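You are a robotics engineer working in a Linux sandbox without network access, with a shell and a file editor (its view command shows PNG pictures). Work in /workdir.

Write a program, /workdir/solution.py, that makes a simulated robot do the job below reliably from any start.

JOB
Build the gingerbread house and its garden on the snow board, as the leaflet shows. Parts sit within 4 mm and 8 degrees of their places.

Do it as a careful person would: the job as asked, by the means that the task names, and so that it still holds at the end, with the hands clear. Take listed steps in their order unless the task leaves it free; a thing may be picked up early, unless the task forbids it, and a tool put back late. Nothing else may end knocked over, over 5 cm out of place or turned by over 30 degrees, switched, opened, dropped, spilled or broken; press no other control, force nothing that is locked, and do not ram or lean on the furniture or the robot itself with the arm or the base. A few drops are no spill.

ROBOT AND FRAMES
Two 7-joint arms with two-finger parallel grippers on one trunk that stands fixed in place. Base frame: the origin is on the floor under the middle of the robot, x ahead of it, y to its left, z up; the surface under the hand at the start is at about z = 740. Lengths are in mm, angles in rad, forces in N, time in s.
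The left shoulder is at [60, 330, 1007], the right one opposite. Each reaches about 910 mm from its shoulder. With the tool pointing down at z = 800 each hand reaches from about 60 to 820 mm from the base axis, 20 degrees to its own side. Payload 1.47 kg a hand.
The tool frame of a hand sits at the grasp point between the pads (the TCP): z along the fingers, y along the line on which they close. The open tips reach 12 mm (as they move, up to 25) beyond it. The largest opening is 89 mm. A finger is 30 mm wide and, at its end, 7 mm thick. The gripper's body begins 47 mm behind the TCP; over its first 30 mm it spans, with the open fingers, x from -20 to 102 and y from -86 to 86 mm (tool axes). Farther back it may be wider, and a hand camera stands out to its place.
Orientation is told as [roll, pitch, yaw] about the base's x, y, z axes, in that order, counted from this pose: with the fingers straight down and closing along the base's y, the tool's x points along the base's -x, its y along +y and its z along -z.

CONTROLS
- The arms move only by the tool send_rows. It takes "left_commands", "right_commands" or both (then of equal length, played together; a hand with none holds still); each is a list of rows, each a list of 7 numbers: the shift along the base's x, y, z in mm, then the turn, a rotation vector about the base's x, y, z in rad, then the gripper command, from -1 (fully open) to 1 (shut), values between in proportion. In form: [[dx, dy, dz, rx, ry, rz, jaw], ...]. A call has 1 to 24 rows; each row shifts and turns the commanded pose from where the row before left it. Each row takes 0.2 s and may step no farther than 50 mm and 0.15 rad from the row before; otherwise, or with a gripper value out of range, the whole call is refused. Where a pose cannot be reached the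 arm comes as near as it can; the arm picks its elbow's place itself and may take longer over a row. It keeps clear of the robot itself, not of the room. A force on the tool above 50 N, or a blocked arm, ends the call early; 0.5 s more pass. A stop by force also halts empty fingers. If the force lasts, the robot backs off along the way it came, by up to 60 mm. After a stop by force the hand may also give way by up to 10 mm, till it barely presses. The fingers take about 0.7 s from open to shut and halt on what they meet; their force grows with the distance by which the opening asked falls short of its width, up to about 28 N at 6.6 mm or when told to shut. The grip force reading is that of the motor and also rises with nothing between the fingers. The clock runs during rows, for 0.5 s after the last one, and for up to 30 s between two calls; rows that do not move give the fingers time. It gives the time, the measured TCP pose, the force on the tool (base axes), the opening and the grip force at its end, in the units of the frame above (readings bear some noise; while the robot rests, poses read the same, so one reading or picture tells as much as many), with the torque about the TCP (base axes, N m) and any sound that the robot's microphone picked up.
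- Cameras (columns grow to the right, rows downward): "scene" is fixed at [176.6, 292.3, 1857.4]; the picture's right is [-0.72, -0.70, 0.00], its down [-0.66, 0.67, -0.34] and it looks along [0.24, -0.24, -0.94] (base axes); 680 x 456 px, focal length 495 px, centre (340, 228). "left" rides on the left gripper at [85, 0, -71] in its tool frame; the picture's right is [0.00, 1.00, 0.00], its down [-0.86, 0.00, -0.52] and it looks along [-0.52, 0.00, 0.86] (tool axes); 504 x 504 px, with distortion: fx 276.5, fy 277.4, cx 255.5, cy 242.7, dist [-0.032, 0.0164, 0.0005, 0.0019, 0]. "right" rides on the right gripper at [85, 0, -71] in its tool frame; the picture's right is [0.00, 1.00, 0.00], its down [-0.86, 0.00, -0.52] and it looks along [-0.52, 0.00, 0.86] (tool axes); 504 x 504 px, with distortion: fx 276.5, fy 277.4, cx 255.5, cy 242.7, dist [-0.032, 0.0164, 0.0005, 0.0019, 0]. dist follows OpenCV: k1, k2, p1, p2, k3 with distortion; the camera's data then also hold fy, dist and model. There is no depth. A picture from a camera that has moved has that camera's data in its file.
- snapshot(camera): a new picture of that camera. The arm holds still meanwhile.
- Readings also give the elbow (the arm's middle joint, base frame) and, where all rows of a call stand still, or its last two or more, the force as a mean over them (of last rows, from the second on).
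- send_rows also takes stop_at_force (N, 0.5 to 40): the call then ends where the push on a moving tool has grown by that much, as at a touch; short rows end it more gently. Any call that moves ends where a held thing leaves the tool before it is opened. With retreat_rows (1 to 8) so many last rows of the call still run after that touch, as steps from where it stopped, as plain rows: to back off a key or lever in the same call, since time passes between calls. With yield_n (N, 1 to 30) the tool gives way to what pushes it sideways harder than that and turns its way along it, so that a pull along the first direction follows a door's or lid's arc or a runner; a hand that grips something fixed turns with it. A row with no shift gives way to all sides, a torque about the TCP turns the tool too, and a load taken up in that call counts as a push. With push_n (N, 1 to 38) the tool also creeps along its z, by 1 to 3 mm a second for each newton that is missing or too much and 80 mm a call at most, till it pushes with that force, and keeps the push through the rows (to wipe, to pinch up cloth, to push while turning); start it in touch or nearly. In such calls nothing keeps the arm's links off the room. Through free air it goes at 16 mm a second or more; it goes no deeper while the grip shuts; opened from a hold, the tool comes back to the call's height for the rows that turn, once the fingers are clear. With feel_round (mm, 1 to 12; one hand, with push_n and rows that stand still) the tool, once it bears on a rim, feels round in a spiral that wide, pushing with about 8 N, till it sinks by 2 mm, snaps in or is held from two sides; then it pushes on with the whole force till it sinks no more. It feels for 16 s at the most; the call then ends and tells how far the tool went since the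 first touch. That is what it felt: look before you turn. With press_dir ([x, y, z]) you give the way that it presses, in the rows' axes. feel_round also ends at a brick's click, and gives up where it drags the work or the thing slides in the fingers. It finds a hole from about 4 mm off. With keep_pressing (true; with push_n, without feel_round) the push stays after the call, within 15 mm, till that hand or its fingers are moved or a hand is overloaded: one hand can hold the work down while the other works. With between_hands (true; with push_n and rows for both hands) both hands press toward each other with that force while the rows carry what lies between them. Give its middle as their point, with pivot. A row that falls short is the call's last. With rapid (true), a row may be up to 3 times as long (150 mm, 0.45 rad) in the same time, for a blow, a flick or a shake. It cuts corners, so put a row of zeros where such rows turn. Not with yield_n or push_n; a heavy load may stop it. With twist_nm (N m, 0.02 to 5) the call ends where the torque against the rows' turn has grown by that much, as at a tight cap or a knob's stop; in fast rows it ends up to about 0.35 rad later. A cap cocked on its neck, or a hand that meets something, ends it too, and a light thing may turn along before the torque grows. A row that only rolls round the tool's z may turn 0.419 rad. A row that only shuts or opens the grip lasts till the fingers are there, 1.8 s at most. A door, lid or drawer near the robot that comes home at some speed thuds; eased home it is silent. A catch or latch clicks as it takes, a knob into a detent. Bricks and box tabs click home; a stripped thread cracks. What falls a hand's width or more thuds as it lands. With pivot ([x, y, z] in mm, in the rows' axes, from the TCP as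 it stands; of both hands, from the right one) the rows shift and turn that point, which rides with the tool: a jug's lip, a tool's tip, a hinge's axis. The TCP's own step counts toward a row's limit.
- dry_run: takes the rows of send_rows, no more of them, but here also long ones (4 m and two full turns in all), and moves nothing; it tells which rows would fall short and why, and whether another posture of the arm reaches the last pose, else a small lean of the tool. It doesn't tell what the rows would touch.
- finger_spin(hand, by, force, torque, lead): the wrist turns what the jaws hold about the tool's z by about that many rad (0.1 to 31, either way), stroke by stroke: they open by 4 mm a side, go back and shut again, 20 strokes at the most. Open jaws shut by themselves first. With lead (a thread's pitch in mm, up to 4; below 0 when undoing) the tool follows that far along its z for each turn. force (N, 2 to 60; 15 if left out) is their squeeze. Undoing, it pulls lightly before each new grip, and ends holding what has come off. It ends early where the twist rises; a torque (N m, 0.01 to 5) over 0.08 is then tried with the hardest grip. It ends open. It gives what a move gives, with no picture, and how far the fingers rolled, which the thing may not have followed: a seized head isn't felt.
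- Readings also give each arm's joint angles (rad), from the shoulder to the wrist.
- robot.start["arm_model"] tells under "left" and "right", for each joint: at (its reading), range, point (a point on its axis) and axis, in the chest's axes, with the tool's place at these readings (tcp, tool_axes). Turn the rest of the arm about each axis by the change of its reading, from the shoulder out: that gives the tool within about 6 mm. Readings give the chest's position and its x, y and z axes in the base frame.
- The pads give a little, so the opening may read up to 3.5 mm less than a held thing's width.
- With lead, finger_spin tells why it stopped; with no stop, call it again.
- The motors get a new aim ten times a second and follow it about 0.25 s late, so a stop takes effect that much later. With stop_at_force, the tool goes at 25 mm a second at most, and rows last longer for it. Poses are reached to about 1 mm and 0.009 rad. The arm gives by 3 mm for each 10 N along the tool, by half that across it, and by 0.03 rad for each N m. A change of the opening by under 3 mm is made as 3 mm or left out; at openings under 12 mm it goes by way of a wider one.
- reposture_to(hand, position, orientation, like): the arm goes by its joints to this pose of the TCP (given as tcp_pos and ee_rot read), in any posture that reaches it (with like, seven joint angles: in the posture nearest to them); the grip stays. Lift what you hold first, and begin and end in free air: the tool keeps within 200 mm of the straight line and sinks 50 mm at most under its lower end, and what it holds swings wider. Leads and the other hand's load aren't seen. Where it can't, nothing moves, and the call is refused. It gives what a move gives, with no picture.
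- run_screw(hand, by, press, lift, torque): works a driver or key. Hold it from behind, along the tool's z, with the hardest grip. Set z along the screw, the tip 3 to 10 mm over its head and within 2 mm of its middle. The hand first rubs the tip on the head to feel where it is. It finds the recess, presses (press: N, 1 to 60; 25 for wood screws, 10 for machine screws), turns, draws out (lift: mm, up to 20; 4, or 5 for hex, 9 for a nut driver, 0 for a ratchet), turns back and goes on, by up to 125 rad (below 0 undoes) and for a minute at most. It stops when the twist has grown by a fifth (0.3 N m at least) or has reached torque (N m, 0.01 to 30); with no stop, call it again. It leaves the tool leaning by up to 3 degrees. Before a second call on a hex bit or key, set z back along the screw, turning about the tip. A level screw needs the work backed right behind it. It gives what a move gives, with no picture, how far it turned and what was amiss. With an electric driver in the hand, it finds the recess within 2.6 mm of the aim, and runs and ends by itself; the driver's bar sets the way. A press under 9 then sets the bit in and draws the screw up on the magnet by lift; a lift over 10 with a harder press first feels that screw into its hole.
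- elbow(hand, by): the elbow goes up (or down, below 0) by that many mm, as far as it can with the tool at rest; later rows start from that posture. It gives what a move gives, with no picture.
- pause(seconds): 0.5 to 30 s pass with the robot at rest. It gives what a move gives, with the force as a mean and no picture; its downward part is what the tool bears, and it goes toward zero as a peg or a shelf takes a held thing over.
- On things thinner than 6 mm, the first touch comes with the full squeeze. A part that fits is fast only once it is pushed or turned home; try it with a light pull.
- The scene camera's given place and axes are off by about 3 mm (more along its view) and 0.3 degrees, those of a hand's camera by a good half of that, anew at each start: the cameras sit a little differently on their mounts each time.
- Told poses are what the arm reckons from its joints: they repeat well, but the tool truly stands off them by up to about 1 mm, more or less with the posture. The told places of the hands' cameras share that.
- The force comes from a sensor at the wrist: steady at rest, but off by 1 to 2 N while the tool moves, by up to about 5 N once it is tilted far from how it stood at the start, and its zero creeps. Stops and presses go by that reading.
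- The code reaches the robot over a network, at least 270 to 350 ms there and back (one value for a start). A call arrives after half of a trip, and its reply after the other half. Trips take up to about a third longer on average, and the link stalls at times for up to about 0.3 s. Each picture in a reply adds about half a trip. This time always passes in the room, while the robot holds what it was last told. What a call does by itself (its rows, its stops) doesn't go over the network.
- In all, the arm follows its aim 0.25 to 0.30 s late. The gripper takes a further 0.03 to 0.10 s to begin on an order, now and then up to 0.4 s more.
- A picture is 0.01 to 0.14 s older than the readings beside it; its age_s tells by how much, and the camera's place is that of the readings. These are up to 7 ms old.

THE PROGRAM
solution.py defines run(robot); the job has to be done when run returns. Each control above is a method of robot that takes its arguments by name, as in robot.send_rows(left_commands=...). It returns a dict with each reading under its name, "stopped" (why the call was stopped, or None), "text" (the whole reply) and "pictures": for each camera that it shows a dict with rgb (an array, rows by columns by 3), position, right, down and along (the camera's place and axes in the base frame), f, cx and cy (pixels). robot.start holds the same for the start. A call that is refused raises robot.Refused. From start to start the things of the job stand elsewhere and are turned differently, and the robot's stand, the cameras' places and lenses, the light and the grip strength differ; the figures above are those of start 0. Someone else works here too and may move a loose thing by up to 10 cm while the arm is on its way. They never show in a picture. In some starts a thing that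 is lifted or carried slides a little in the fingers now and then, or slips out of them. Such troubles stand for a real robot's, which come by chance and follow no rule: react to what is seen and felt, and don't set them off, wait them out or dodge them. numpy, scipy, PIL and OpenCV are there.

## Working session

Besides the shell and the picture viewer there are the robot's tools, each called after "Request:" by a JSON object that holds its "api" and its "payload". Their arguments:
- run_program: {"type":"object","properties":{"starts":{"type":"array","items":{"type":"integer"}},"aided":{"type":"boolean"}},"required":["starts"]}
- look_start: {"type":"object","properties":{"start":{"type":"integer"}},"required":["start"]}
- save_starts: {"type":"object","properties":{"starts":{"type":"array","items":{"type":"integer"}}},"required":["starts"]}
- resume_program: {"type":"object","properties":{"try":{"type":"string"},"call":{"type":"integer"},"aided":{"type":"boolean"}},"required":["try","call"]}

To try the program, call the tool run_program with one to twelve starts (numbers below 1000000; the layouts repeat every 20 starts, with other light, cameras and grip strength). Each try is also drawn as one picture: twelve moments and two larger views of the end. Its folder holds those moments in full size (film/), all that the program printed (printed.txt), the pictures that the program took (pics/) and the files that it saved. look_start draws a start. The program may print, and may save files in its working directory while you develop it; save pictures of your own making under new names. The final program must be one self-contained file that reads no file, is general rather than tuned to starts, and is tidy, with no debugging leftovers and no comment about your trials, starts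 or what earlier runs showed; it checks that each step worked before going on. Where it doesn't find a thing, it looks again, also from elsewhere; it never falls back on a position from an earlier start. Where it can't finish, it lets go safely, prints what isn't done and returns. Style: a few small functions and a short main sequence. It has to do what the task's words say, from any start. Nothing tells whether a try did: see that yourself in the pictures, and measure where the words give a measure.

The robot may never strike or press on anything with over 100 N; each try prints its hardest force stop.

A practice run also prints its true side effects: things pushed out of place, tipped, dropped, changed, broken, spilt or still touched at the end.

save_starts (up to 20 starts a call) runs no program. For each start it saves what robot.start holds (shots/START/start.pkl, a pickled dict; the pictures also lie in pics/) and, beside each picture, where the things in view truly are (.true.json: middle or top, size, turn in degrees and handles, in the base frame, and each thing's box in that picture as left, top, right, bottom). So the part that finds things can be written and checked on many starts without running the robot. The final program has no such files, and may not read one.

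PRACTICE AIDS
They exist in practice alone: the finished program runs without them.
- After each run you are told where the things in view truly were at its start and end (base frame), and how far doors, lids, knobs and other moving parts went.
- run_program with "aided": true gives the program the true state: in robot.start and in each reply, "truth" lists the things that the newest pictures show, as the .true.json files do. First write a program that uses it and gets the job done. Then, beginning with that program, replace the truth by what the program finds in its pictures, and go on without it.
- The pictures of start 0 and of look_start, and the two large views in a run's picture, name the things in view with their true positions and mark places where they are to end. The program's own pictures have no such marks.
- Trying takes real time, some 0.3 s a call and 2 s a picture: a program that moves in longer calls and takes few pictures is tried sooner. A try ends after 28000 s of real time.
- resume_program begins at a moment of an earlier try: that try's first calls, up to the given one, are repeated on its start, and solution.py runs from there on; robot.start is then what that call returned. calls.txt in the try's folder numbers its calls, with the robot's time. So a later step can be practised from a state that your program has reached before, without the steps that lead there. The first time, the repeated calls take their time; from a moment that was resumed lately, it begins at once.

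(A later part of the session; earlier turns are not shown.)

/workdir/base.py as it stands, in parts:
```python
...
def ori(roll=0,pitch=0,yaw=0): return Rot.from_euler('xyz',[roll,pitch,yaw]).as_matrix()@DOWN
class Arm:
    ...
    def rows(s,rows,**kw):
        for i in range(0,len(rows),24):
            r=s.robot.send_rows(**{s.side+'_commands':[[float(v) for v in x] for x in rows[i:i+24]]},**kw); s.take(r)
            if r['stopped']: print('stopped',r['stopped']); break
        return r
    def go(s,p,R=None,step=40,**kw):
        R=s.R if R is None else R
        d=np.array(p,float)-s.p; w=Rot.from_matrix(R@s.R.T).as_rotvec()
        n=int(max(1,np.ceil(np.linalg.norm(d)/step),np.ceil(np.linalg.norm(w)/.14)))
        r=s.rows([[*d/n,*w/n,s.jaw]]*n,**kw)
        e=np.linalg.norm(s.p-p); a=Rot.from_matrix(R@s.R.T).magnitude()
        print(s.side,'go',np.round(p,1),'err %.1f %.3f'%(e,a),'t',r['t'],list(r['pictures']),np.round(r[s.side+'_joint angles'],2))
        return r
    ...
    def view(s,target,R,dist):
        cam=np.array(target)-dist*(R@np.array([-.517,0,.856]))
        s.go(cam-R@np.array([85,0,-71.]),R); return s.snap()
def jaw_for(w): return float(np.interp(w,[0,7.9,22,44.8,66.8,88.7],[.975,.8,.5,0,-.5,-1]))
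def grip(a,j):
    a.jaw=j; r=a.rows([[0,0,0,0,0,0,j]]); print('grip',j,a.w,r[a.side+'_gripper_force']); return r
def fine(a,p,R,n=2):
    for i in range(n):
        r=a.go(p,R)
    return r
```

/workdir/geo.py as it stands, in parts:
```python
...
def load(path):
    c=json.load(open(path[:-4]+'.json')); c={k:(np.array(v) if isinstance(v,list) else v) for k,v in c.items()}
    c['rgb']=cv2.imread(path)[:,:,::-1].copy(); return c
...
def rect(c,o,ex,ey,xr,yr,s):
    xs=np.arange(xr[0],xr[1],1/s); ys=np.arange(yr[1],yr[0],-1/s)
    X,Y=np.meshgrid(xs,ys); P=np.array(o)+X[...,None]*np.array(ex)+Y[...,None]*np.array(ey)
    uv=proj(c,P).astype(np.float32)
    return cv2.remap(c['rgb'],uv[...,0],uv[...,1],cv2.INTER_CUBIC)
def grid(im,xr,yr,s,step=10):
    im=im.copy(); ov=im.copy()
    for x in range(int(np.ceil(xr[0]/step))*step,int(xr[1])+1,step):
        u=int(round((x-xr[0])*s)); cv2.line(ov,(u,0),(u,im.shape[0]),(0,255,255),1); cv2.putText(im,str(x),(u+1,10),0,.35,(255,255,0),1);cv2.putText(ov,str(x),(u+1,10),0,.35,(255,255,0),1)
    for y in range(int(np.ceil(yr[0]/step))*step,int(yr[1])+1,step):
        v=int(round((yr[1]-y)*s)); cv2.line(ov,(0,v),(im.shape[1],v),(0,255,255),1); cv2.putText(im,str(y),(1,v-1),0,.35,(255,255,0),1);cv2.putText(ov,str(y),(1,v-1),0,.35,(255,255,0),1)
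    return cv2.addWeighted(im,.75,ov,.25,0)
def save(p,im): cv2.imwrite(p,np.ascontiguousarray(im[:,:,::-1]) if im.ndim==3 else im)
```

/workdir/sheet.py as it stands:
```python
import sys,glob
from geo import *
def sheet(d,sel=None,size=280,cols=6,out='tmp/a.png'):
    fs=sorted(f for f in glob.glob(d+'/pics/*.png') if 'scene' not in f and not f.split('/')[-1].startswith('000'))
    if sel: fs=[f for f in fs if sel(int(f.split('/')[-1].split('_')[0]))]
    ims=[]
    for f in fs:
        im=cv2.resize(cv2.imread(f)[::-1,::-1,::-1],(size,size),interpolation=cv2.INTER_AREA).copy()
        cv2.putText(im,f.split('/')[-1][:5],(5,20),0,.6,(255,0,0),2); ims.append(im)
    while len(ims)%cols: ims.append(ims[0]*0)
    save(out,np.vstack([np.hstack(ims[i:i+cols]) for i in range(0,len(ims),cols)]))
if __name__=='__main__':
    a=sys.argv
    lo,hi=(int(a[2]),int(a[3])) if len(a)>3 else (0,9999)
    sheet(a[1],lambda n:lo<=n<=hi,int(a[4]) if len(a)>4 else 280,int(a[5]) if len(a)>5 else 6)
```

View /workdir/tmp/a.png

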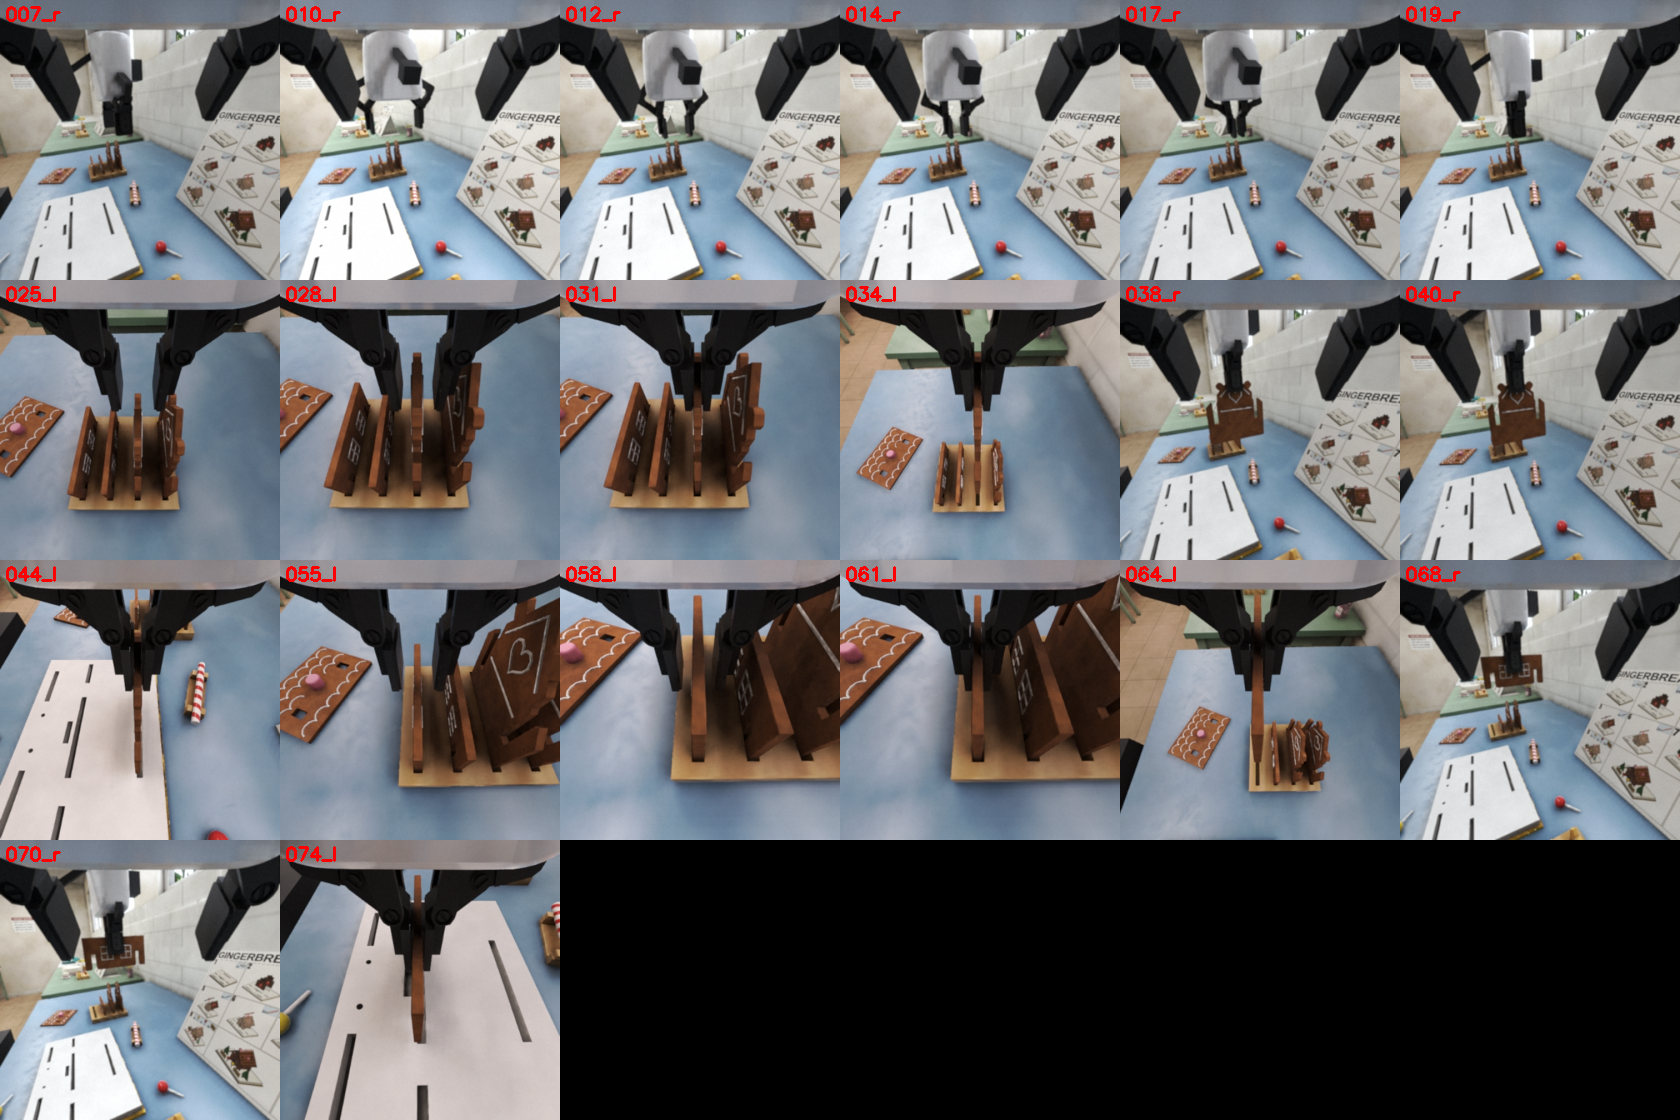

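```bash
cd /workdir
cat > kin.py <<'E'
import numpy as np
from scipy.spatial.transform import Rotation as Rot
def axis_turn(a,t):
    K=np.array([[0,-a[2],a[1]],[a[2],0,-a[0]],[-a[1],a[0],0]])
    return np.eye(3)+np.sin(t)*K+(1-np.cos(t))*K@K
class Chain:
    def __init__(s,start,side):
        m=start['arm_model'][side]; C=np.array(start['chest axes']).T; o=np.array(start['chest position'])
        s.at=np.array(m['at']); s.lo,s.hi=np.array(m['range']).T
        s.pts=np.array(m['point'])@C.T+o; a=np.array(m['axis'])@C.T; s.axes=a/np.linalg.norm(a,axis=1)[:,None]
        s.tcp=C@m['tcp']+o; s.R=C@np.array(m['tool_axes']).T
    def fk(s,q):
        R,t=np.eye(3),np.zeros(3); P=[];A=[]
        for p,a,d in zip(s.pts,s.axes,q-s.at):
            P.append(R@p+t);A.append(R@a); r=axis_turn(a,d); t=t+R@(p-r@p); R=R@r
        return R@s.tcp+t,R@s.R,np.array(P),np.array(A)
E
python3 -c "
import pickle,numpy as np
from kin import *
np.set_printoptions(precision=2,suppress=True,linewidth=150)
st=pickle.load(open('shots/0/start.pkl','rb'))
for side in ('left','right'):
    c=Chain(st,side); p,R,P,A=c.fk(np.zeros(7)); print(p,R,P,A,sep='\n')
for s in range(20):
    t=pickle.load(open(f'shots/{s}/start.pkl','rb'))
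    print(s,np.array(t['left_joint angles']),np.array(t['right_joint angles']), np.linalg.norm(Chain(st,'left').fk(np.array(t['left_joint angles']))[0]-t['left_tcp_pos']).round(1))
"

```

```text
[ -41.23  329.89 1889.3 ]
[[-1.  0. -0.]
 [-0. -1. -0.]
 [-0. -0.  1.]]
[[  59.67  330.02 1007.  ]
 [  59.67  330.02 1007.  ]
 [  59.74  330.02 1300.  ]
 [ 112.21  330.1  1300.02]
 [  34.74  330.04 1642.51]
 [  34.74  330.04 1642.51]
 [ -41.24  329.96 1739.5 ]]
[[ 0.  0. -1.]
 [-0.  1.  0.]
 [-0. -0. -1.]
 [-0.  1.  0.]
 [ 0. -0. -1.]
 [-0.  1. -0.]
 [ 0.  0. -1.]]
[ -40.98 -330.03 1889.27]
[[-1.  0.  0.]
 [-0. -1.  0.]
 [ 0.  0.  1.]]
[[  59.93 -329.98 1007.  ]
 [  59.93 -329.98 1007.  ]
 [  59.91 -329.99 1300.04]
 [ 112.45 -329.99 1300.04]
 [  35.   -329.96 1642.49]
 [  35.   -329.96 1642.49]
 [ -41.   -330.   1739.47]]
[[ 0.  0.  1.]
 [-0.  1.  0.]
 [-0.  0.  1.]
 [-0.  1. -0.]
 [-0.  0.  1.]
 [-0.  1. -0.]
 [ 0.  0.  1.]]
0 [ 0.66 -0.21 -0.39  2.14 -0.09  1.2  -2.83] [ 0.84 -0.29 -0.18  2.05 -0.05  1.38 -2.47] 0.2
1 [ 0.23  0.31  0.46  1.56 -0.14  1.3  -2.43] [-1.42 -0.44  0.91  2.07  0.35  1.37  2.51] 0.8
2 [ 1.42 -0.36 -1.    2.16 -0.32  1.2  -2.57] [ 1.4  -0.59 -0.82  2.16 -0.43  1.42 -2.41] 0.7
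3 [ 0.47  0.05  0.15  1.89 -0.01  1.2  -2.52] [ 1.35 -0.66 -0.75  2.09 -0.43  1.56 -2.43] 0.5
4 [ 0.7  -0.23 -0.24  2.07 -0.06  1.29 -2.66] [ 0.95 -0.19 -0.44  2.05 -0.08  1.26 -2.6 ] 0.9
5 [ 0.68 -0.28 -0.25  2.05 -0.07  1.37 -2.68] [ 1.44 -0.5  -0.84  2.07 -0.37  1.44 -2.42] 0.7
6 [ 0.5   0.17  0.22  1.63 -0.04  1.34 -2.41] [-1.24 -0.47  0.74  2.04  0.32  1.46  2.55] 0.4
7 [ 0.41  0.07  0.22  1.88 -0.02  1.2  -2.5 ] [-1.07 -0.45  0.76  2.03  0.3   1.45  2.74] 0.8
8 [ 1.07 -0.45 -0.4   2.09 -0.17  1.47 -2.42] [ 1.42 -0.48 -0.87  2.18 -0.38  1.31 -2.43] 0.5
9 [ 0.69 -0.23 -0.24  2.11 -0.06  1.26 -2.66] [ 1.23 -0.29 -1.02  2.01 -0.26  1.29 -2.84] 0.4
10 [ 0.48 -0.06  0.06  2.03  0.    1.18 -2.61] [ 1.41 -0.58 -0.84  2.17 -0.43  1.4  -2.41] 0.7
11 [ 0.69 -0.19 -0.23  2.13 -0.05  1.2  -2.65] [ 1.31 -0.72 -0.73  2.13 -0.46  1.59 -2.43] 0.5
12 [ 0.56 -0.12 -0.05  1.96 -0.01  1.3  -2.63] [-1.31  0.42  1.65  1.9  -0.43  1.31 -2.67] 0.6
13 [ 0.91 -0.19 -0.4   1.96 -0.08  1.37 -2.61] [ 1.26 -0.59 -0.95  2.27 -0.5   1.29 -2.59] 0.5
14 [ 0.66 -0.34 -0.26  2.04 -0.08  1.42 -2.71] [ 1.41 -0.54 -0.81  2.05 -0.38  1.49 -2.43] 0.2
15 [ 0.68 -0.31 -0.26  2.13 -0.08  1.31 -2.69] [ 2.02 -0.67 -1.55  1.81 -0.68  1.4  -2.53] 0.3
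16 [ 0.69 -0.23 -0.03  1.95 -0.01  1.43 -2.48] [ 1.   -0.72 -0.56  2.19 -0.36  1.59 -2.58] 0.4
17 [-0.46  0.14 -0.26  1.53  0.04  1.48  2.43] [-0.49 -0.27 -0.28  1.97 -0.07  1.44  2.4 ] 0.9
18 [ 1.62 -0.47 -1.2   2.08 -0.46  1.27 -2.53] [-0.92 -0.27  0.15  2.14  0.04  1.27  2.35] 0.4
19 [ 0.5   0.01  0.09  1.94  0.    1.18 -2.55] [ 1.32 -0.68 -0.76  2.16 -0.45  1.52 -2.43] 0.8
```

```bash
cd /workdir; sed -i "s/        print(s.side,'go'.*/        if e>3 or a>.02: print(s.side,'go',np.round(p,1),'err %.1f %.3f'%(e,a),np.round(r[s.side+'_joint angles'],2))/" base.py
cat base.py > solution.py; cat >> solution.py <<'E'
def run(robot):
    L,R=Arm(robot,'left'),Arm(robot,'right')
    T=lambda a,yaw=0: ori(0,a,yaw)
    Rv=T(-1.027)
    def look(A,tg,d,tag,B):
        r=A.view(tg,Rv,d); print('PIC',tag,r['t'],B.side,B.p.tolist(),B.r[B.side+'_ee_rot'],B.w,[(t['name'],t['centre'],t['yaw'],t['tilt']) for t in r['truth'] if t['centre'][2]>900])
    R.go([350,-150,1030],T(-.5))
    show=np.array([560,-40,1000.])
    L.go([560,200,1000],T(0,0))
    L.go(show,T(0,np.pi/2))
    look(R,show+[0,0,10],190,'side open',L)
    look(R,show+[0,0,90],260,'side far',L)
    grip(L,jaw_for(8)); look(R,show+[0,0,0],170,'side 8',L)
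    R.go(R.p+[-80,0,0])
    L.go(show,T(0,np.pi)); look(R,show+[0,0,0],170,'back 8',L)
    look(R,show+[0,0,70],240,'back far',L)
    for w in (22,45,89):
        grip(L,jaw_for(w)); look(R,show+[0,0,10],190,'back %d'%w,L)
    R.go(R.p+[-80,0,0])
    YL=np.radians(88)
    for (x,y,top,h) in ((566,405,882,135),(490,407,807,60)):
        L.jaw=jaw_for(24)
        L.go([x,y,1000],T(0,YL))
        fine(L,[x,y,top+3],T(0,YL))
        grip(L,1)
        L.go([x,y,top+25],T(0,YL),step=10)
        L.go([x,y,1050],T(0,YL))
        s=show+[0,0,50]
        L.go(s,T(0,np.pi/2))
        look(R,s+[0,0,-h/2],200,'whole',L)
        look(R,s+[0,0,-h+20],150,'bottom',L)
        if h>100: look(R,s+[0,0,-20],150,'top',L)
        R.go(R.p+[-100,0,0])
        L.go(s,T(0,np.pi))
        look(R,s+[-60,0,-h],130,'edge',L)
        R.go(R.p+[-80,0,0])
        L.go([x,y,1050],T(0,YL))
        fine(L,[x,y,top+25],T(0,YL))
        L.go([x,y,top+3],T(0,YL),stop_at_force=5)
        grip(L,jaw_for(24)); L.go([x,y,1000],T(0,YL))
    L.jaw=-1
    R.go([420,-300,1000],T(0,0))
    L.go([400,200,1000],T(0,0))
    L.go([330,100,1030],T(-.5,0))
    YR=-np.pi/2
    show=np.array([560,40,1000.])
    for (x,y,top,h) in ((424,-240,802,55),(544,-240,815,68),(545,-135,791,44),(465,-135,807,60)):
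        R.jaw=jaw_for(22)
        R.go([x,y,1000],T(0,YR))
        fine(R,[x,y,top+10],T(0,YR))
        grip(R,1)
        R.go([x,y,top+30],T(0,YR),step=10)
        R.go([x,y,1000],T(0,YR))
        R.go(show,T(0,YR))
        look(L,show+[0,0,-h+10],135,'whole',R)
        L.go(L.p+[-80,0,0])
        R.go([x,y,1000],T(0,YR))
        fine(R,[x,y,top+30],T(0,YR))
        R.go([x,y,top+10],T(0,YR),stop_at_force=5)
        grip(R,jaw_for(22)); R.go([x,y,900],T(0,YR))
    print(' \n'*1200)
E
```

```text
(no output)
```

Request:
{"api": "run_program", "payload": {"starts": [0], "aided": true}}

```text
start 0: the program crashed; ended at 11 s after 5 calls; force stops 0; side effects: none; picture: runs/006_start0/film.png
truly, at the start (base frame, mm): snow board middle [415.0, 99.0, 750.0], turned -92.0 degrees; gable wall middle [566.0, 405.0, 814.0], turned -92.0 degrees; gable wall middle [604.0, 404.0, 814.0], turned -92.0 degrees; chocolate door panel middle [465.0, -135.0, 777.0], turned -90.0 degrees; lower tree piece middle [424.0, -240.0, 774.0], turned -90.0 degrees; lower tree piece middle [464.0, -240.0, 774.0], turned -90.0 degrees; biscuit fence middle [505.0, -135.0, 769.0], turned -90.0 degrees; biscuit fence middle [545.0, -135.0, 769.0], turned -90.0 degrees; side wall middle [490.0, 407.0, 777.0], turned -92.0 degrees; roof panel middle [347.0, 465.0, 751.0], turned -115.0 degrees; upper tree piece middle [504.0, -240.0, 781.0], turned -90.0 degrees; side wall middle [528.0, 406.0, 777.0], turned -92.0 degrees; roof panel middle [317.0, -147.0, 751.0], turned -86.0 degrees; upper tree piece middle [544.0, -240.0, 781.0], turned -90.0 degrees; red lollipop middle [578.0, -43.0, 748.0], turned -138.0 degrees; yellow lollipop middle [260.0, 78.0,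 748.0], turned -23.0 degrees
truly, at the end (base frame, mm): snow board middle [415.0, 99.0, 750.0], turned -92.0 degrees; gable wall middle [566.0, 405.0, 814.0], turned -92.0 degrees; gable wall middle [604.0, 404.0, 814.0], turned -92.0 degrees; biscuit fence middle [545.0, -135.0, 769.0], turned -90.0 degrees; side wall middle [490.0, 407.0, 777.0], turned -92.0 degrees; roof panel middle [347.0, 465.0, 751.0], turned -115.0 degrees; side wall middle [528.0, 406.0, 777.0], turned -92.0 degrees; roof panel middle [317.0, -147.0, 751.0], turned -86.0 degrees; red lollipop middle [578.0, -43.0, 748.0], turned -138.0 degrees; candy stick middle [590.0, 170.0, 758.0], turned 161.0 degrees; leaflet middle [796.0, -107.0, 873.0], turned -92.0 degrees; garden rack middle [484.0, -190.0, 749.0], turned -90.0 degrees; candy rest middle [590.0, 170.0, 749.0], turned -109.0 degrees
Traceback (most recent call last):
  File "solution.py", line 45, in run
    look(R,show+[0,0,10],190,'side open',L)
    ~~~~^^^^^^^^^^^^^^^^^^^^^^^^^^^^^^^^^^^
  File "solution.py", line 40, in look
    r=A.view(tg,Rv,d); print('PIC',tag,r['t'],B.side,B.p.tolist(),B.r[B.side+'_ee_rot'],B.w,[(t['name'],t['centre'],t['yaw'],t['tilt']) for t in r['truth'] if t['centre'][2]>900])
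                                       ~^^^^^
KeyError: 't'
```

```bash
cd /workdir; sed -i "s/tag,r\['t'\]/tag,list(r)[:6] if tag=='side open' else ''/" solution.py; cat runs/006_start0/calls.txt
```

```text
1 1.5 s send_rows
2 3.8 s send_rows
3 7.9 s send_rows
4 9.8 s send_rows
5 10.2 s snapshot
```

Request:
{"api": "run_program", "payload": {"starts": [0], "aided": true}}

```text
start 0: the program ran to its end; ended at 220 s after 139 calls; force stops 0; side effects: gh fence1 broken; picture: runs/007_start0/film.png
truly, at the start (base frame, mm): snow board middle [415.0, 99.0, 750.0], turned -92.0 degrees; gable wall middle [566.0, 405.0, 814.0], turned -92.0 degrees; gable wall middle [604.0, 404.0, 814.0], turned -92.0 degrees; chocolate door panel middle [465.0, -135.0, 777.0], turned -90.0 degrees; lower tree piece middle [424.0, -240.0, 774.0], turned -90.0 degrees; lower tree piece middle [464.0, -240.0, 774.0], turned -90.0 degrees; biscuit fence middle [505.0, -135.0, 769.0], turned -90.0 degrees; biscuit fence middle [545.0, -135.0, 769.0], turned -90.0 degrees; side wall middle [490.0, 407.0, 777.0], turned -92.0 degrees; roof panel middle [347.0, 465.0, 751.0], turned -115.0 degrees; upper tree piece middle [504.0, -240.0, 781.0], turned -90.0 degrees; side wall middle [528.0, 406.0, 777.0], turned -92.0 degrees; roof panel middle [317.0, -147.0, 751.0], turned -86.0 degrees; upper tree piece middle [544.0, -240.0, 781.0], turned -90.0 degrees; red lollipop middle [578.0, -43.0, 748.0], turned -138.0 degrees; yellow lollipop middle [260.0, 78.0, 748.0], turned -23.0 degrees
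truly, at the end (base frame, mm): snow board middle [415.0, 99.0, 750.0], turned -92.0 degrees; gable wall middle [566.0, 406.0, 814.0], turned -92.0 degrees; gable wall middle [604.0, 404.0, 814.0], turned -92.0 degrees; chocolate door panel middle [464.0, -134.0, 777.0], turned -90.0 degrees; lower tree piece middle [425.0, -240.0, 774.0], turned -90.0 degrees; lower tree piece middle [464.0, -240.0, 774.0], turned -90.0 degrees; biscuit fence middle [505.0, -135.0, 769.0], turned -90.0 degrees; biscuit fence middle [-17303.0, 8543.0, -59978.0], turned -90.0 degrees; side wall middle [490.0, 407.0, 777.0], turned -92.0 degrees; roof panel middle [347.0, 465.0, 751.0], turned -115.0 degrees; side wall middle [528.0, 406.0, 777.0], turned -92.0 degrees; roof panel middle [317.0, -147.0, 751.0], turned -86.0 degrees; upper tree piece middle [544.0, -241.0, 781.0], turned -90.0 degrees; red lollipop middle [578.0, -43.0, 748.0], turned -138.0 degrees; candy stick middle [590.0, 170.0, 758.0], turned 161.0 degrees; garden rack middle [484.0, -190.0, 749.0], turned -90.0 degrees
, -0.002, -1.571] 6.8 [('chocolate door panel', [560.0, 40.0, 960.0], -90.0, 1)]
grip 0.5 22.0 0.1
```

```bash
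cd /workdir; grep -v "^ $" runs/007_start0/printed.txt | cut -c1-200; python3 sheet.py runs/007_start0
```

```text
PIC side open ['stopped', 'text', 'taken', 'truth', 'pictures'] left [559.0, -40.6, 999.5] [0.0, -0.002, 1.571] 88.7 []
PIC side far  left [559.0, -40.6, 999.5] [0.0, -0.002, 1.571] 88.7 []
grip 0.797872340425532 7.9 0.1
PIC side 8  left [559.1, -40.3, 999.7] [-0.002, -0.002, 1.569] 7.9 []
PIC back 8  left [560.3, -40.1, 999.7] [0.002, 0.0, -3.138] 7.9 []
PIC back far  left [560.3, -40.1, 999.7] [0.002, 0.0, -3.138] 7.9 []
grip 0.5 22.0 0.1
PIC back 22  left [560.3, -40.0, 999.6] [0.002, 0.0, -3.141] 22.0 []
grip -0.00454545454545461 44.8 0.0
PIC back 45  left [560.4, -40.0, 999.6] [0.002, 0.0, -3.141] 44.8 []
grip -1.0 88.7 0.1
PIC back 89  left [560.4, -40.0, 999.6] [0.002, 0.0, -3.141] 88.7 []
grip 1 5.6 26.6
PIC whole  left [560.8, -38.7, 1049.9] [-0.005, 0.0, 1.569] 5.2 [('gable wall', [561.0, -38.0, 979.0], -90.0, 0)]
PIC bottom  left [560.8, -38.7, 1049.9] [-0.005, 0.0, 1.569] 5.2 [('gable wall', [561.0, -38.0, 979.0], -90.0, 0)]
PIC top  left [560.8, -38.7, 1049.9] [-0.005, 0.0, 1.569] 5.2 [('gable wall', [561.0, -39.0, 979.0], -90.0, 0)]
PIC edge  left [559.3, -40.5, 1050.1] [0.0, 0.0, 3.14] 5.2 [('gable wall', [559.0, -40.0, 979.0], 0.0, 0)]
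grip 0.45614035087719296 23.9 0.0
grip 1 5.6 26.6
PIC whole  left [560.8, -39.4, 1051.2] [-0.005, 0.0, 1.573] 5.6 [('side wall', [561.0, -39.0, 1018.0], -90.0, 0)]
PIC bottom  left [560.8, -39.4, 1051.2] [-0.005, 0.0, 1.573] 5.6 [('side wall', [561.0, -39.0, 1018.0], -90.0, 0)]
PIC edge  left [559.4, -40.7, 1049.2] [0.003, -0.004, 3.136] 5.6 [('side wall', [559.0, -41.0, 1016.0], 0.0, 0)]
grip 0.45614035087719296 23.9 0.0
grip 1 5.6 26.6
PIC whole  right [560.0, 40.4, 999.1] [0.0, 0.0, -1.569] 5.2 [('lower tree piece', [560.0, 41.0, 963.0], -90.0, 0)]
stopped stopped in row 1 (right hand): the force on the tool changed by as much as was asked; the commanded pose now lies on the row's line, as far along as the tool got
right go [ 424 -240  812] err 9.9 0.000 [ 0.48 -0.05 -0.24  2.57 -0.02  0.62 -1.31]
grip 0.5 22.0 0.1
grip 1 5.9 27.7
PIC whole  right [560.0, 40.5, 1000.0] [0.002, 0.0, -1.571] 5.9 [('upper tree piece', [560.0, 40.0, 956.0], -90.0, 0)]
grip 0.5 22.0 0.1
grip 1 13.1 27.3
PIC whole  right [560.3, 40.3, 999.6] [0.0, 0.0, -1.569] 13.1 []
grip 0.5 22.9 0.1
grip 1 6.8 27.9
PIC whole  right [560.1, 40.5, 1000.5] [0.0, -0.002, -1.571] 6.8 [('chocolate door panel', [560.0, 40.0, 960.0], -90.0, 1)]
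grip 0.5 22.0 0.1
```

View /workdir/tmp/a.png

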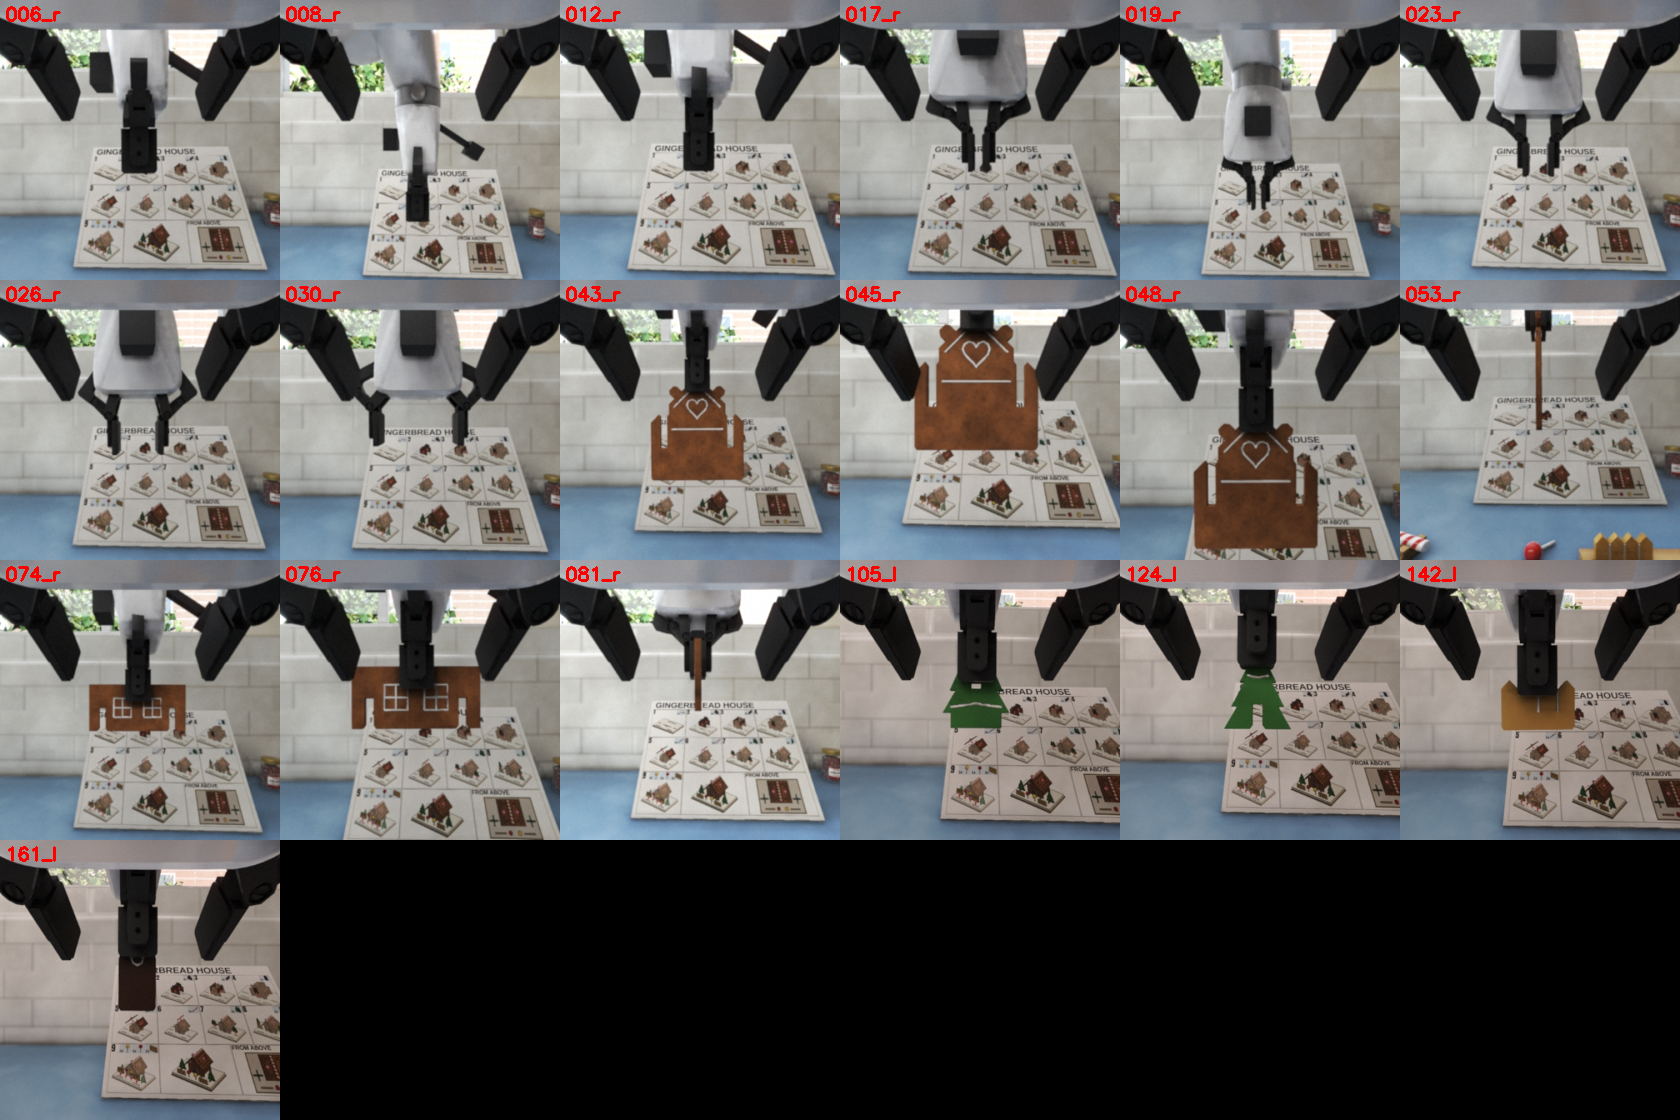

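```bash
cd /workdir; cat > m1.py <<'E'
from geo import *
P='runs/007_start0/pics/'
Z=np.array([0,0,1.]); ex=np.array([0,-1.,0])
def g(f,o,xr,yr,s,gam=.8): return grid((255*(rect(load(P+f),np.array(o,float),ex,Z,xr,yr,s)/255.)**gam).astype(np.uint8),xr,yr,s)
a=g('048_right.png',[560.8-3,-38.7,1049.9-3-135],(-65,65),(-5,140),6)
b=g('045_right.png',[560.8-3,-38.7,1049.9-3-135],(-65,65),(-5,140),6)
save('tmp/a.png',np.hstack([a,b]))
a=g('076_right.png',[560.8-3,-39.4,1051.2-3-60],(-70,70),(-5,65),6)
b=g('081_right.png',[559.4-62,-40.7,1049.2-3-60],(-35,35),(-5,65),6)
r=[g('105_left.png',[557,40.4,999.1-10-55],(-35,35),(-5,65),6),g('124_left.png',[557,40.5,1000-10-68],(-35,35),(-5,65),6),g('161_left.png',[557,40.5,1000.5-10-60],(-35,35),(-5,65),6,.6)]
save('tmp/b.png',np.vstack([np.hstack([a,b]),np.hstack(r)]))
r=[g('012_right.png',[559.1-8,-40.3,999.7],(-50,50),(-30,75),4,.5),g('017_right.png',[560.3-12,-40.1,999.7],(-70,70),(-30,75),4,.5),g('023_right.png',[560.3-12,-40.1,999.7],(-70,70),(-30,75),4,.5)]
r2=[g('026_right.png',[560.3-12,-40.1,999.7],(-95,95),(-30,90),4,.5),g('030_right.png',[560.3-12,-40.1,999.7],(-95,95),(-30,90),4,.5)]
r3=[g('008_right.png',[559,-40.6,999.7],(-70,120),(-30,190),2,.6),g('019_right.png',[560.3,-40.1,999.7],(-95,95),(-30,190),2,.6),g('142_left.png',[557,40.3,999.6-10-44],(-38,38),(-4,40),10)]
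save('tmp/c.png',np.vstack([np.hstack(r),np.hstack(r2),np.hstack(r3)]))
E
python3 m1.py
```

```text
(no output)
```

View /workdir/tmp/a.png

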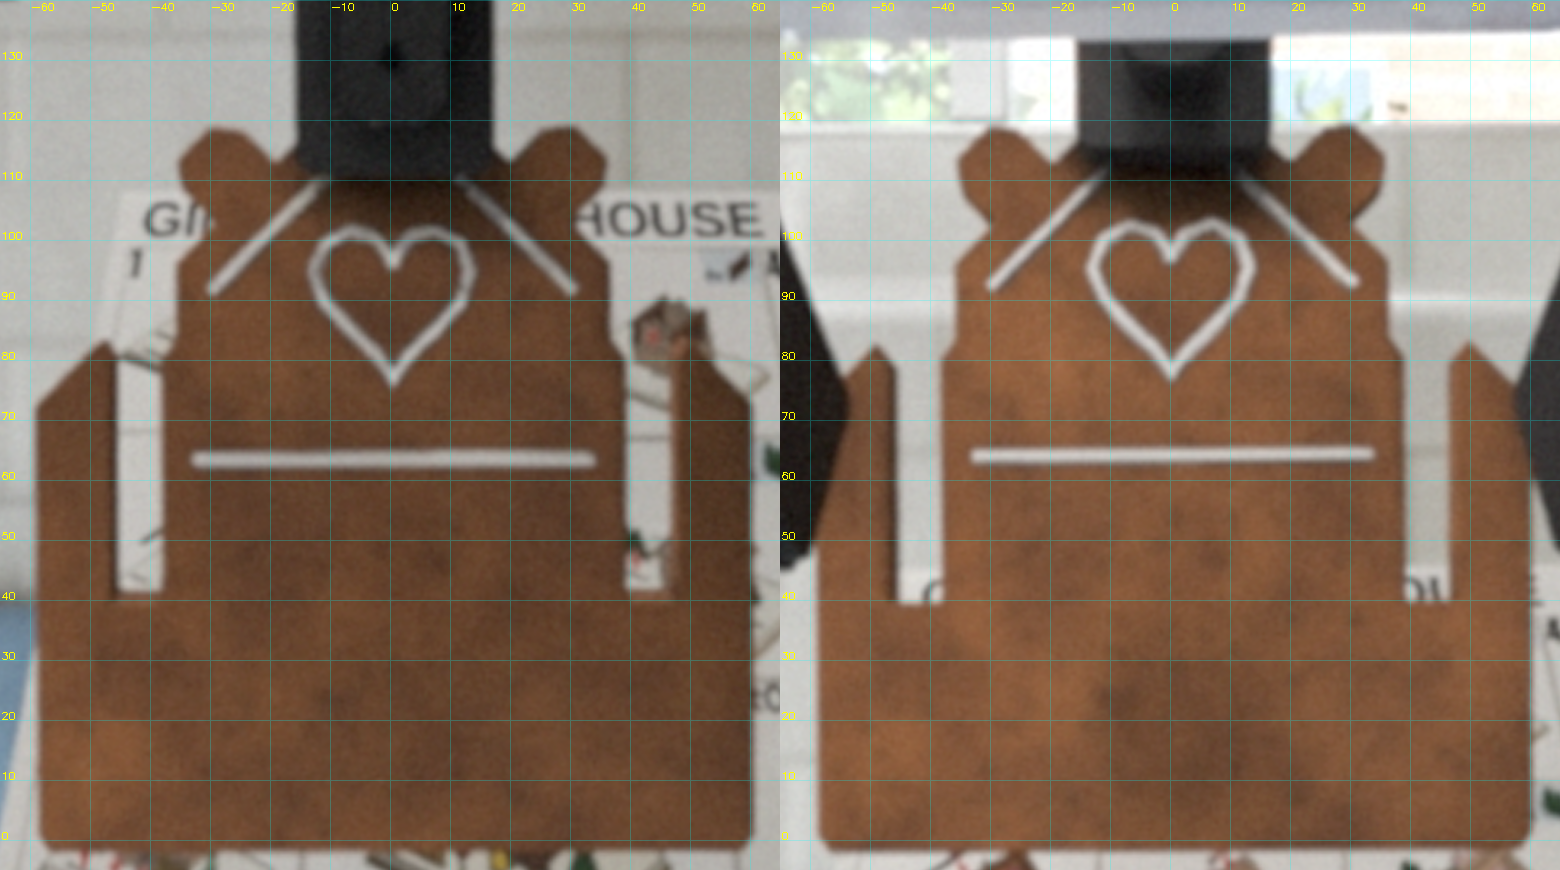

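View /workdir/tmp/b.png

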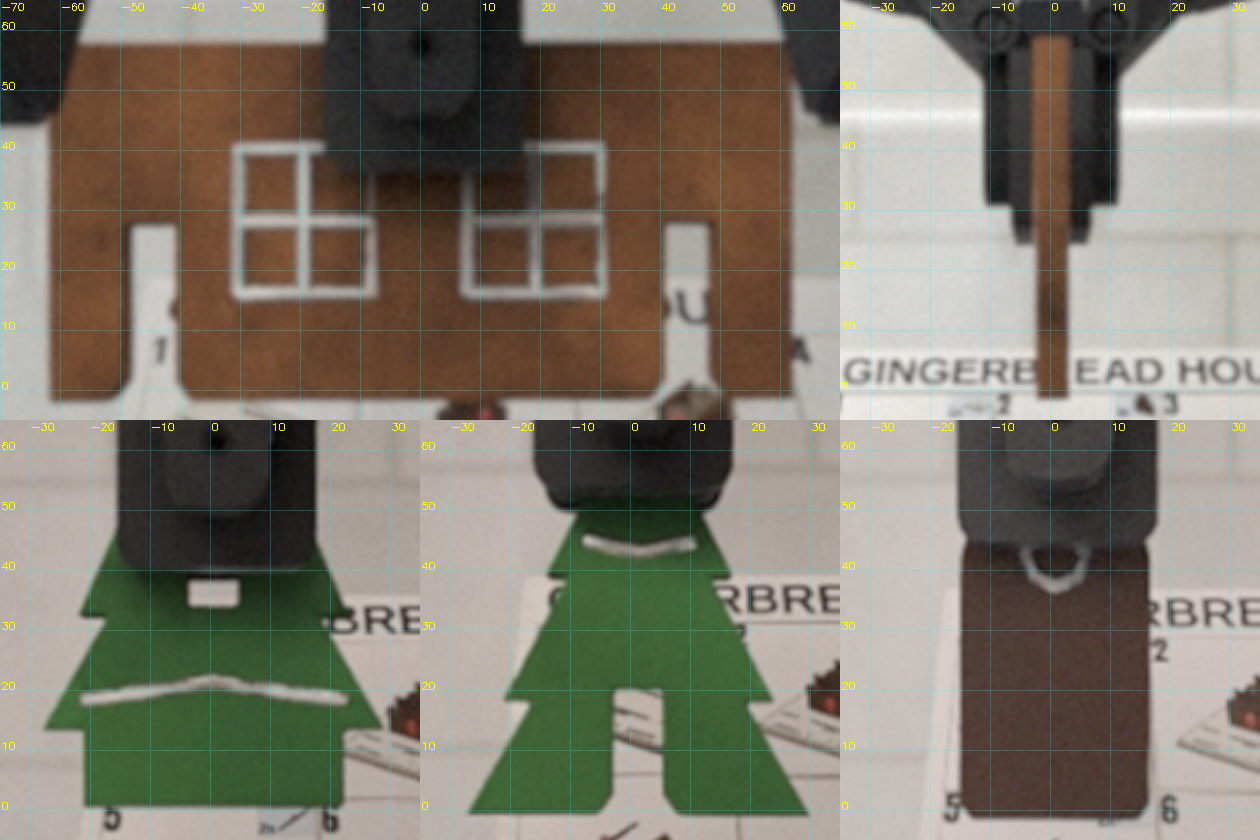

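View /workdir/tmp/c.png

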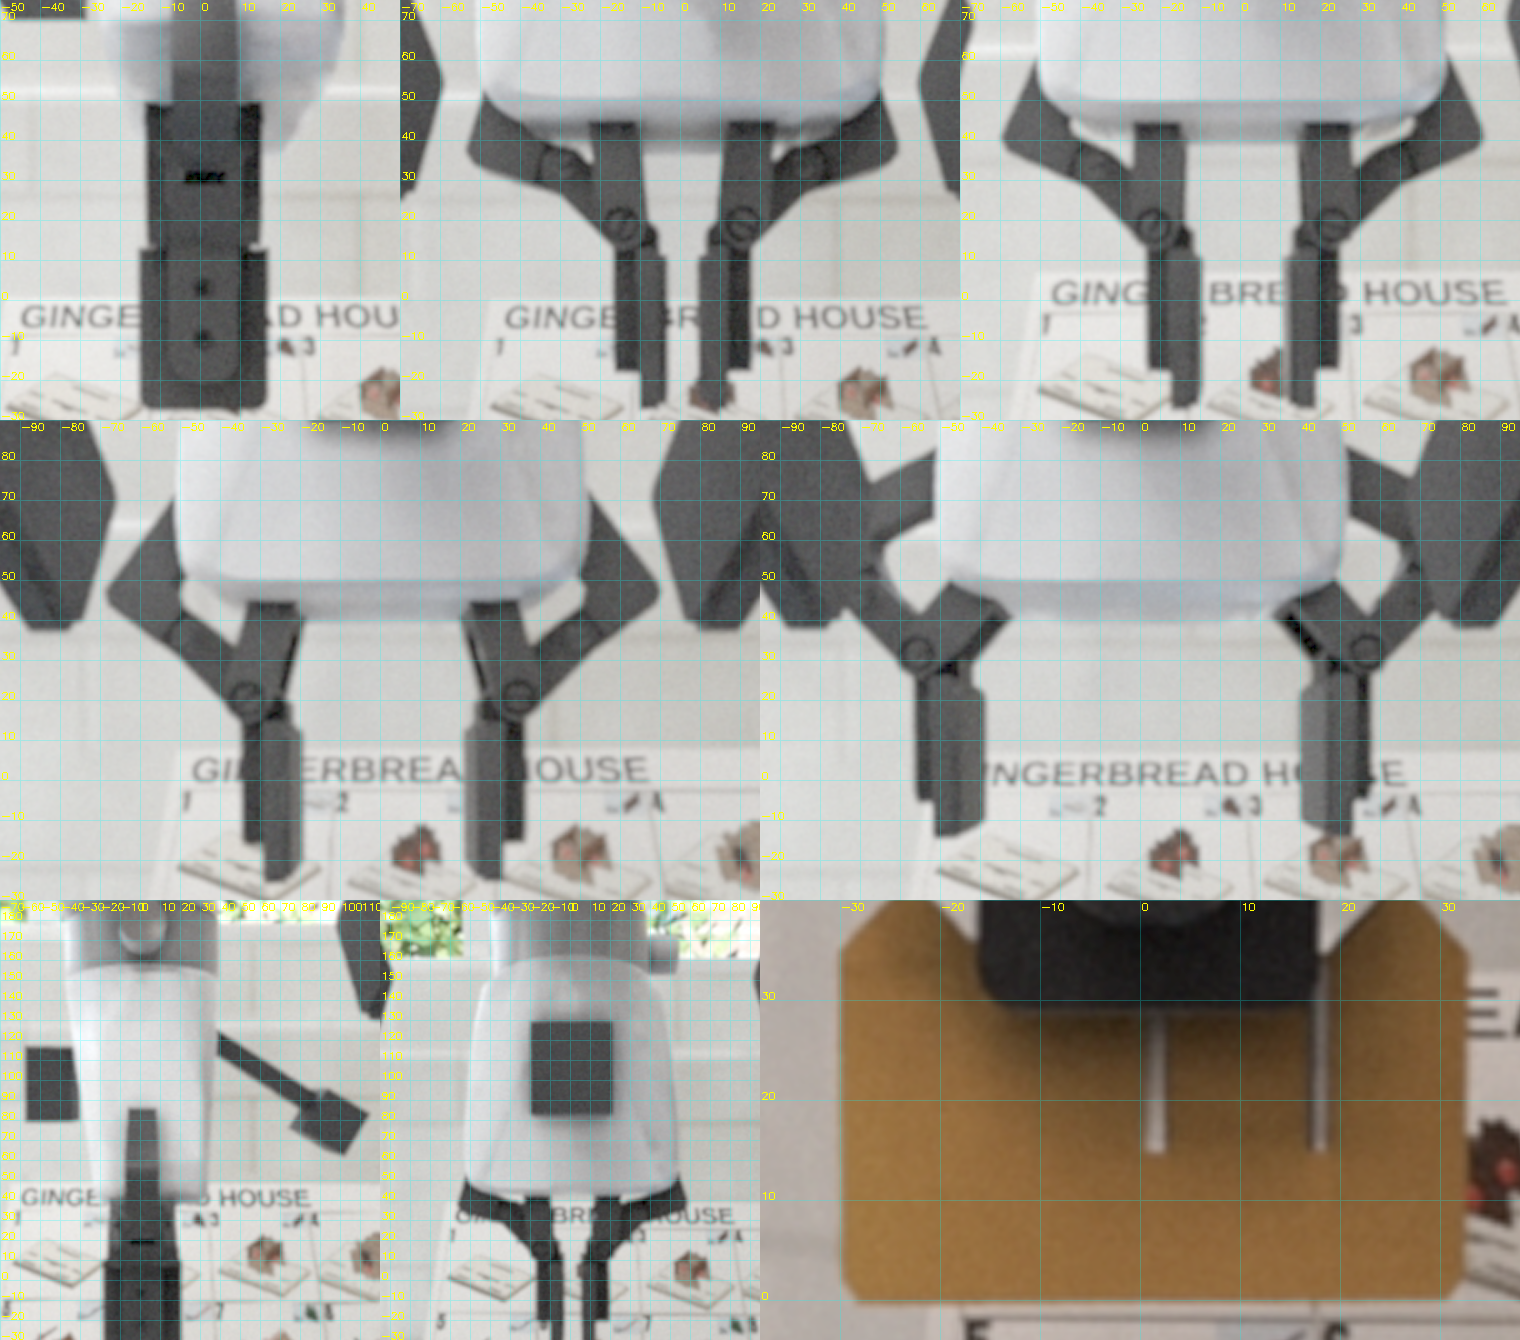

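```bash
cd /workdir
cat base.py > solution.py; cat >> solution.py <<'E'
def run(robot):
    L,R=Arm(robot,'left'),Arm(robot,'right')
    T=lambda a,yaw=0: ori(0,a,yaw)
    L.go([400,450,1050])
    YR=-np.pi/2
    R.jaw=jaw_for(20)
    R.go([450,-200,950],T(0,YR))
    def test(name,x,y,top,seq):
        R.jaw=jaw_for(16); R.go([x,y,880],T(0,YR))
        for off,j in seq:
            fine(R,[x+off,y,top+10],T(0,YR))
            R.jaw=j; r=R.rows([[0,0,0,0,0,0,j]])
            print(name,off,round(j,3),'p',R.p.round(1),'w',R.w,'gf',r['right_gripper_force'],'F',R.f,'T',r['right_wrist_torque'],[l for l in r['text'].split('\n') if 'sound' in l])
            bad=R.w>9
            R.jaw=jaw_for(16); R.rows([[0,0,0,0,0,0,R.jaw]])
            if bad: break
        R.go([x,y,880],T(0,YR))
    test('fenceA',545,-135,791,[(0,jaw_for(w)) for w in (8,7,6,5,4,3,2,1,0)]+[(0,1),(0,1),(0,1)])
    test('fenceB',505,-135,791,[(o,jaw_for(4.5)) for o in (0,1,-1,2,-2,3,-3)])
    test('door',465,-135,807,[(o,1) for o in (0,1,-1,2,-2,3,-3)])
    test('lower',424,-240,802,[(o,1) for o in (0,1,-1,2,-2,3,-3)])
    print(' \n'*1200)
E
```

```text
(no output)
```

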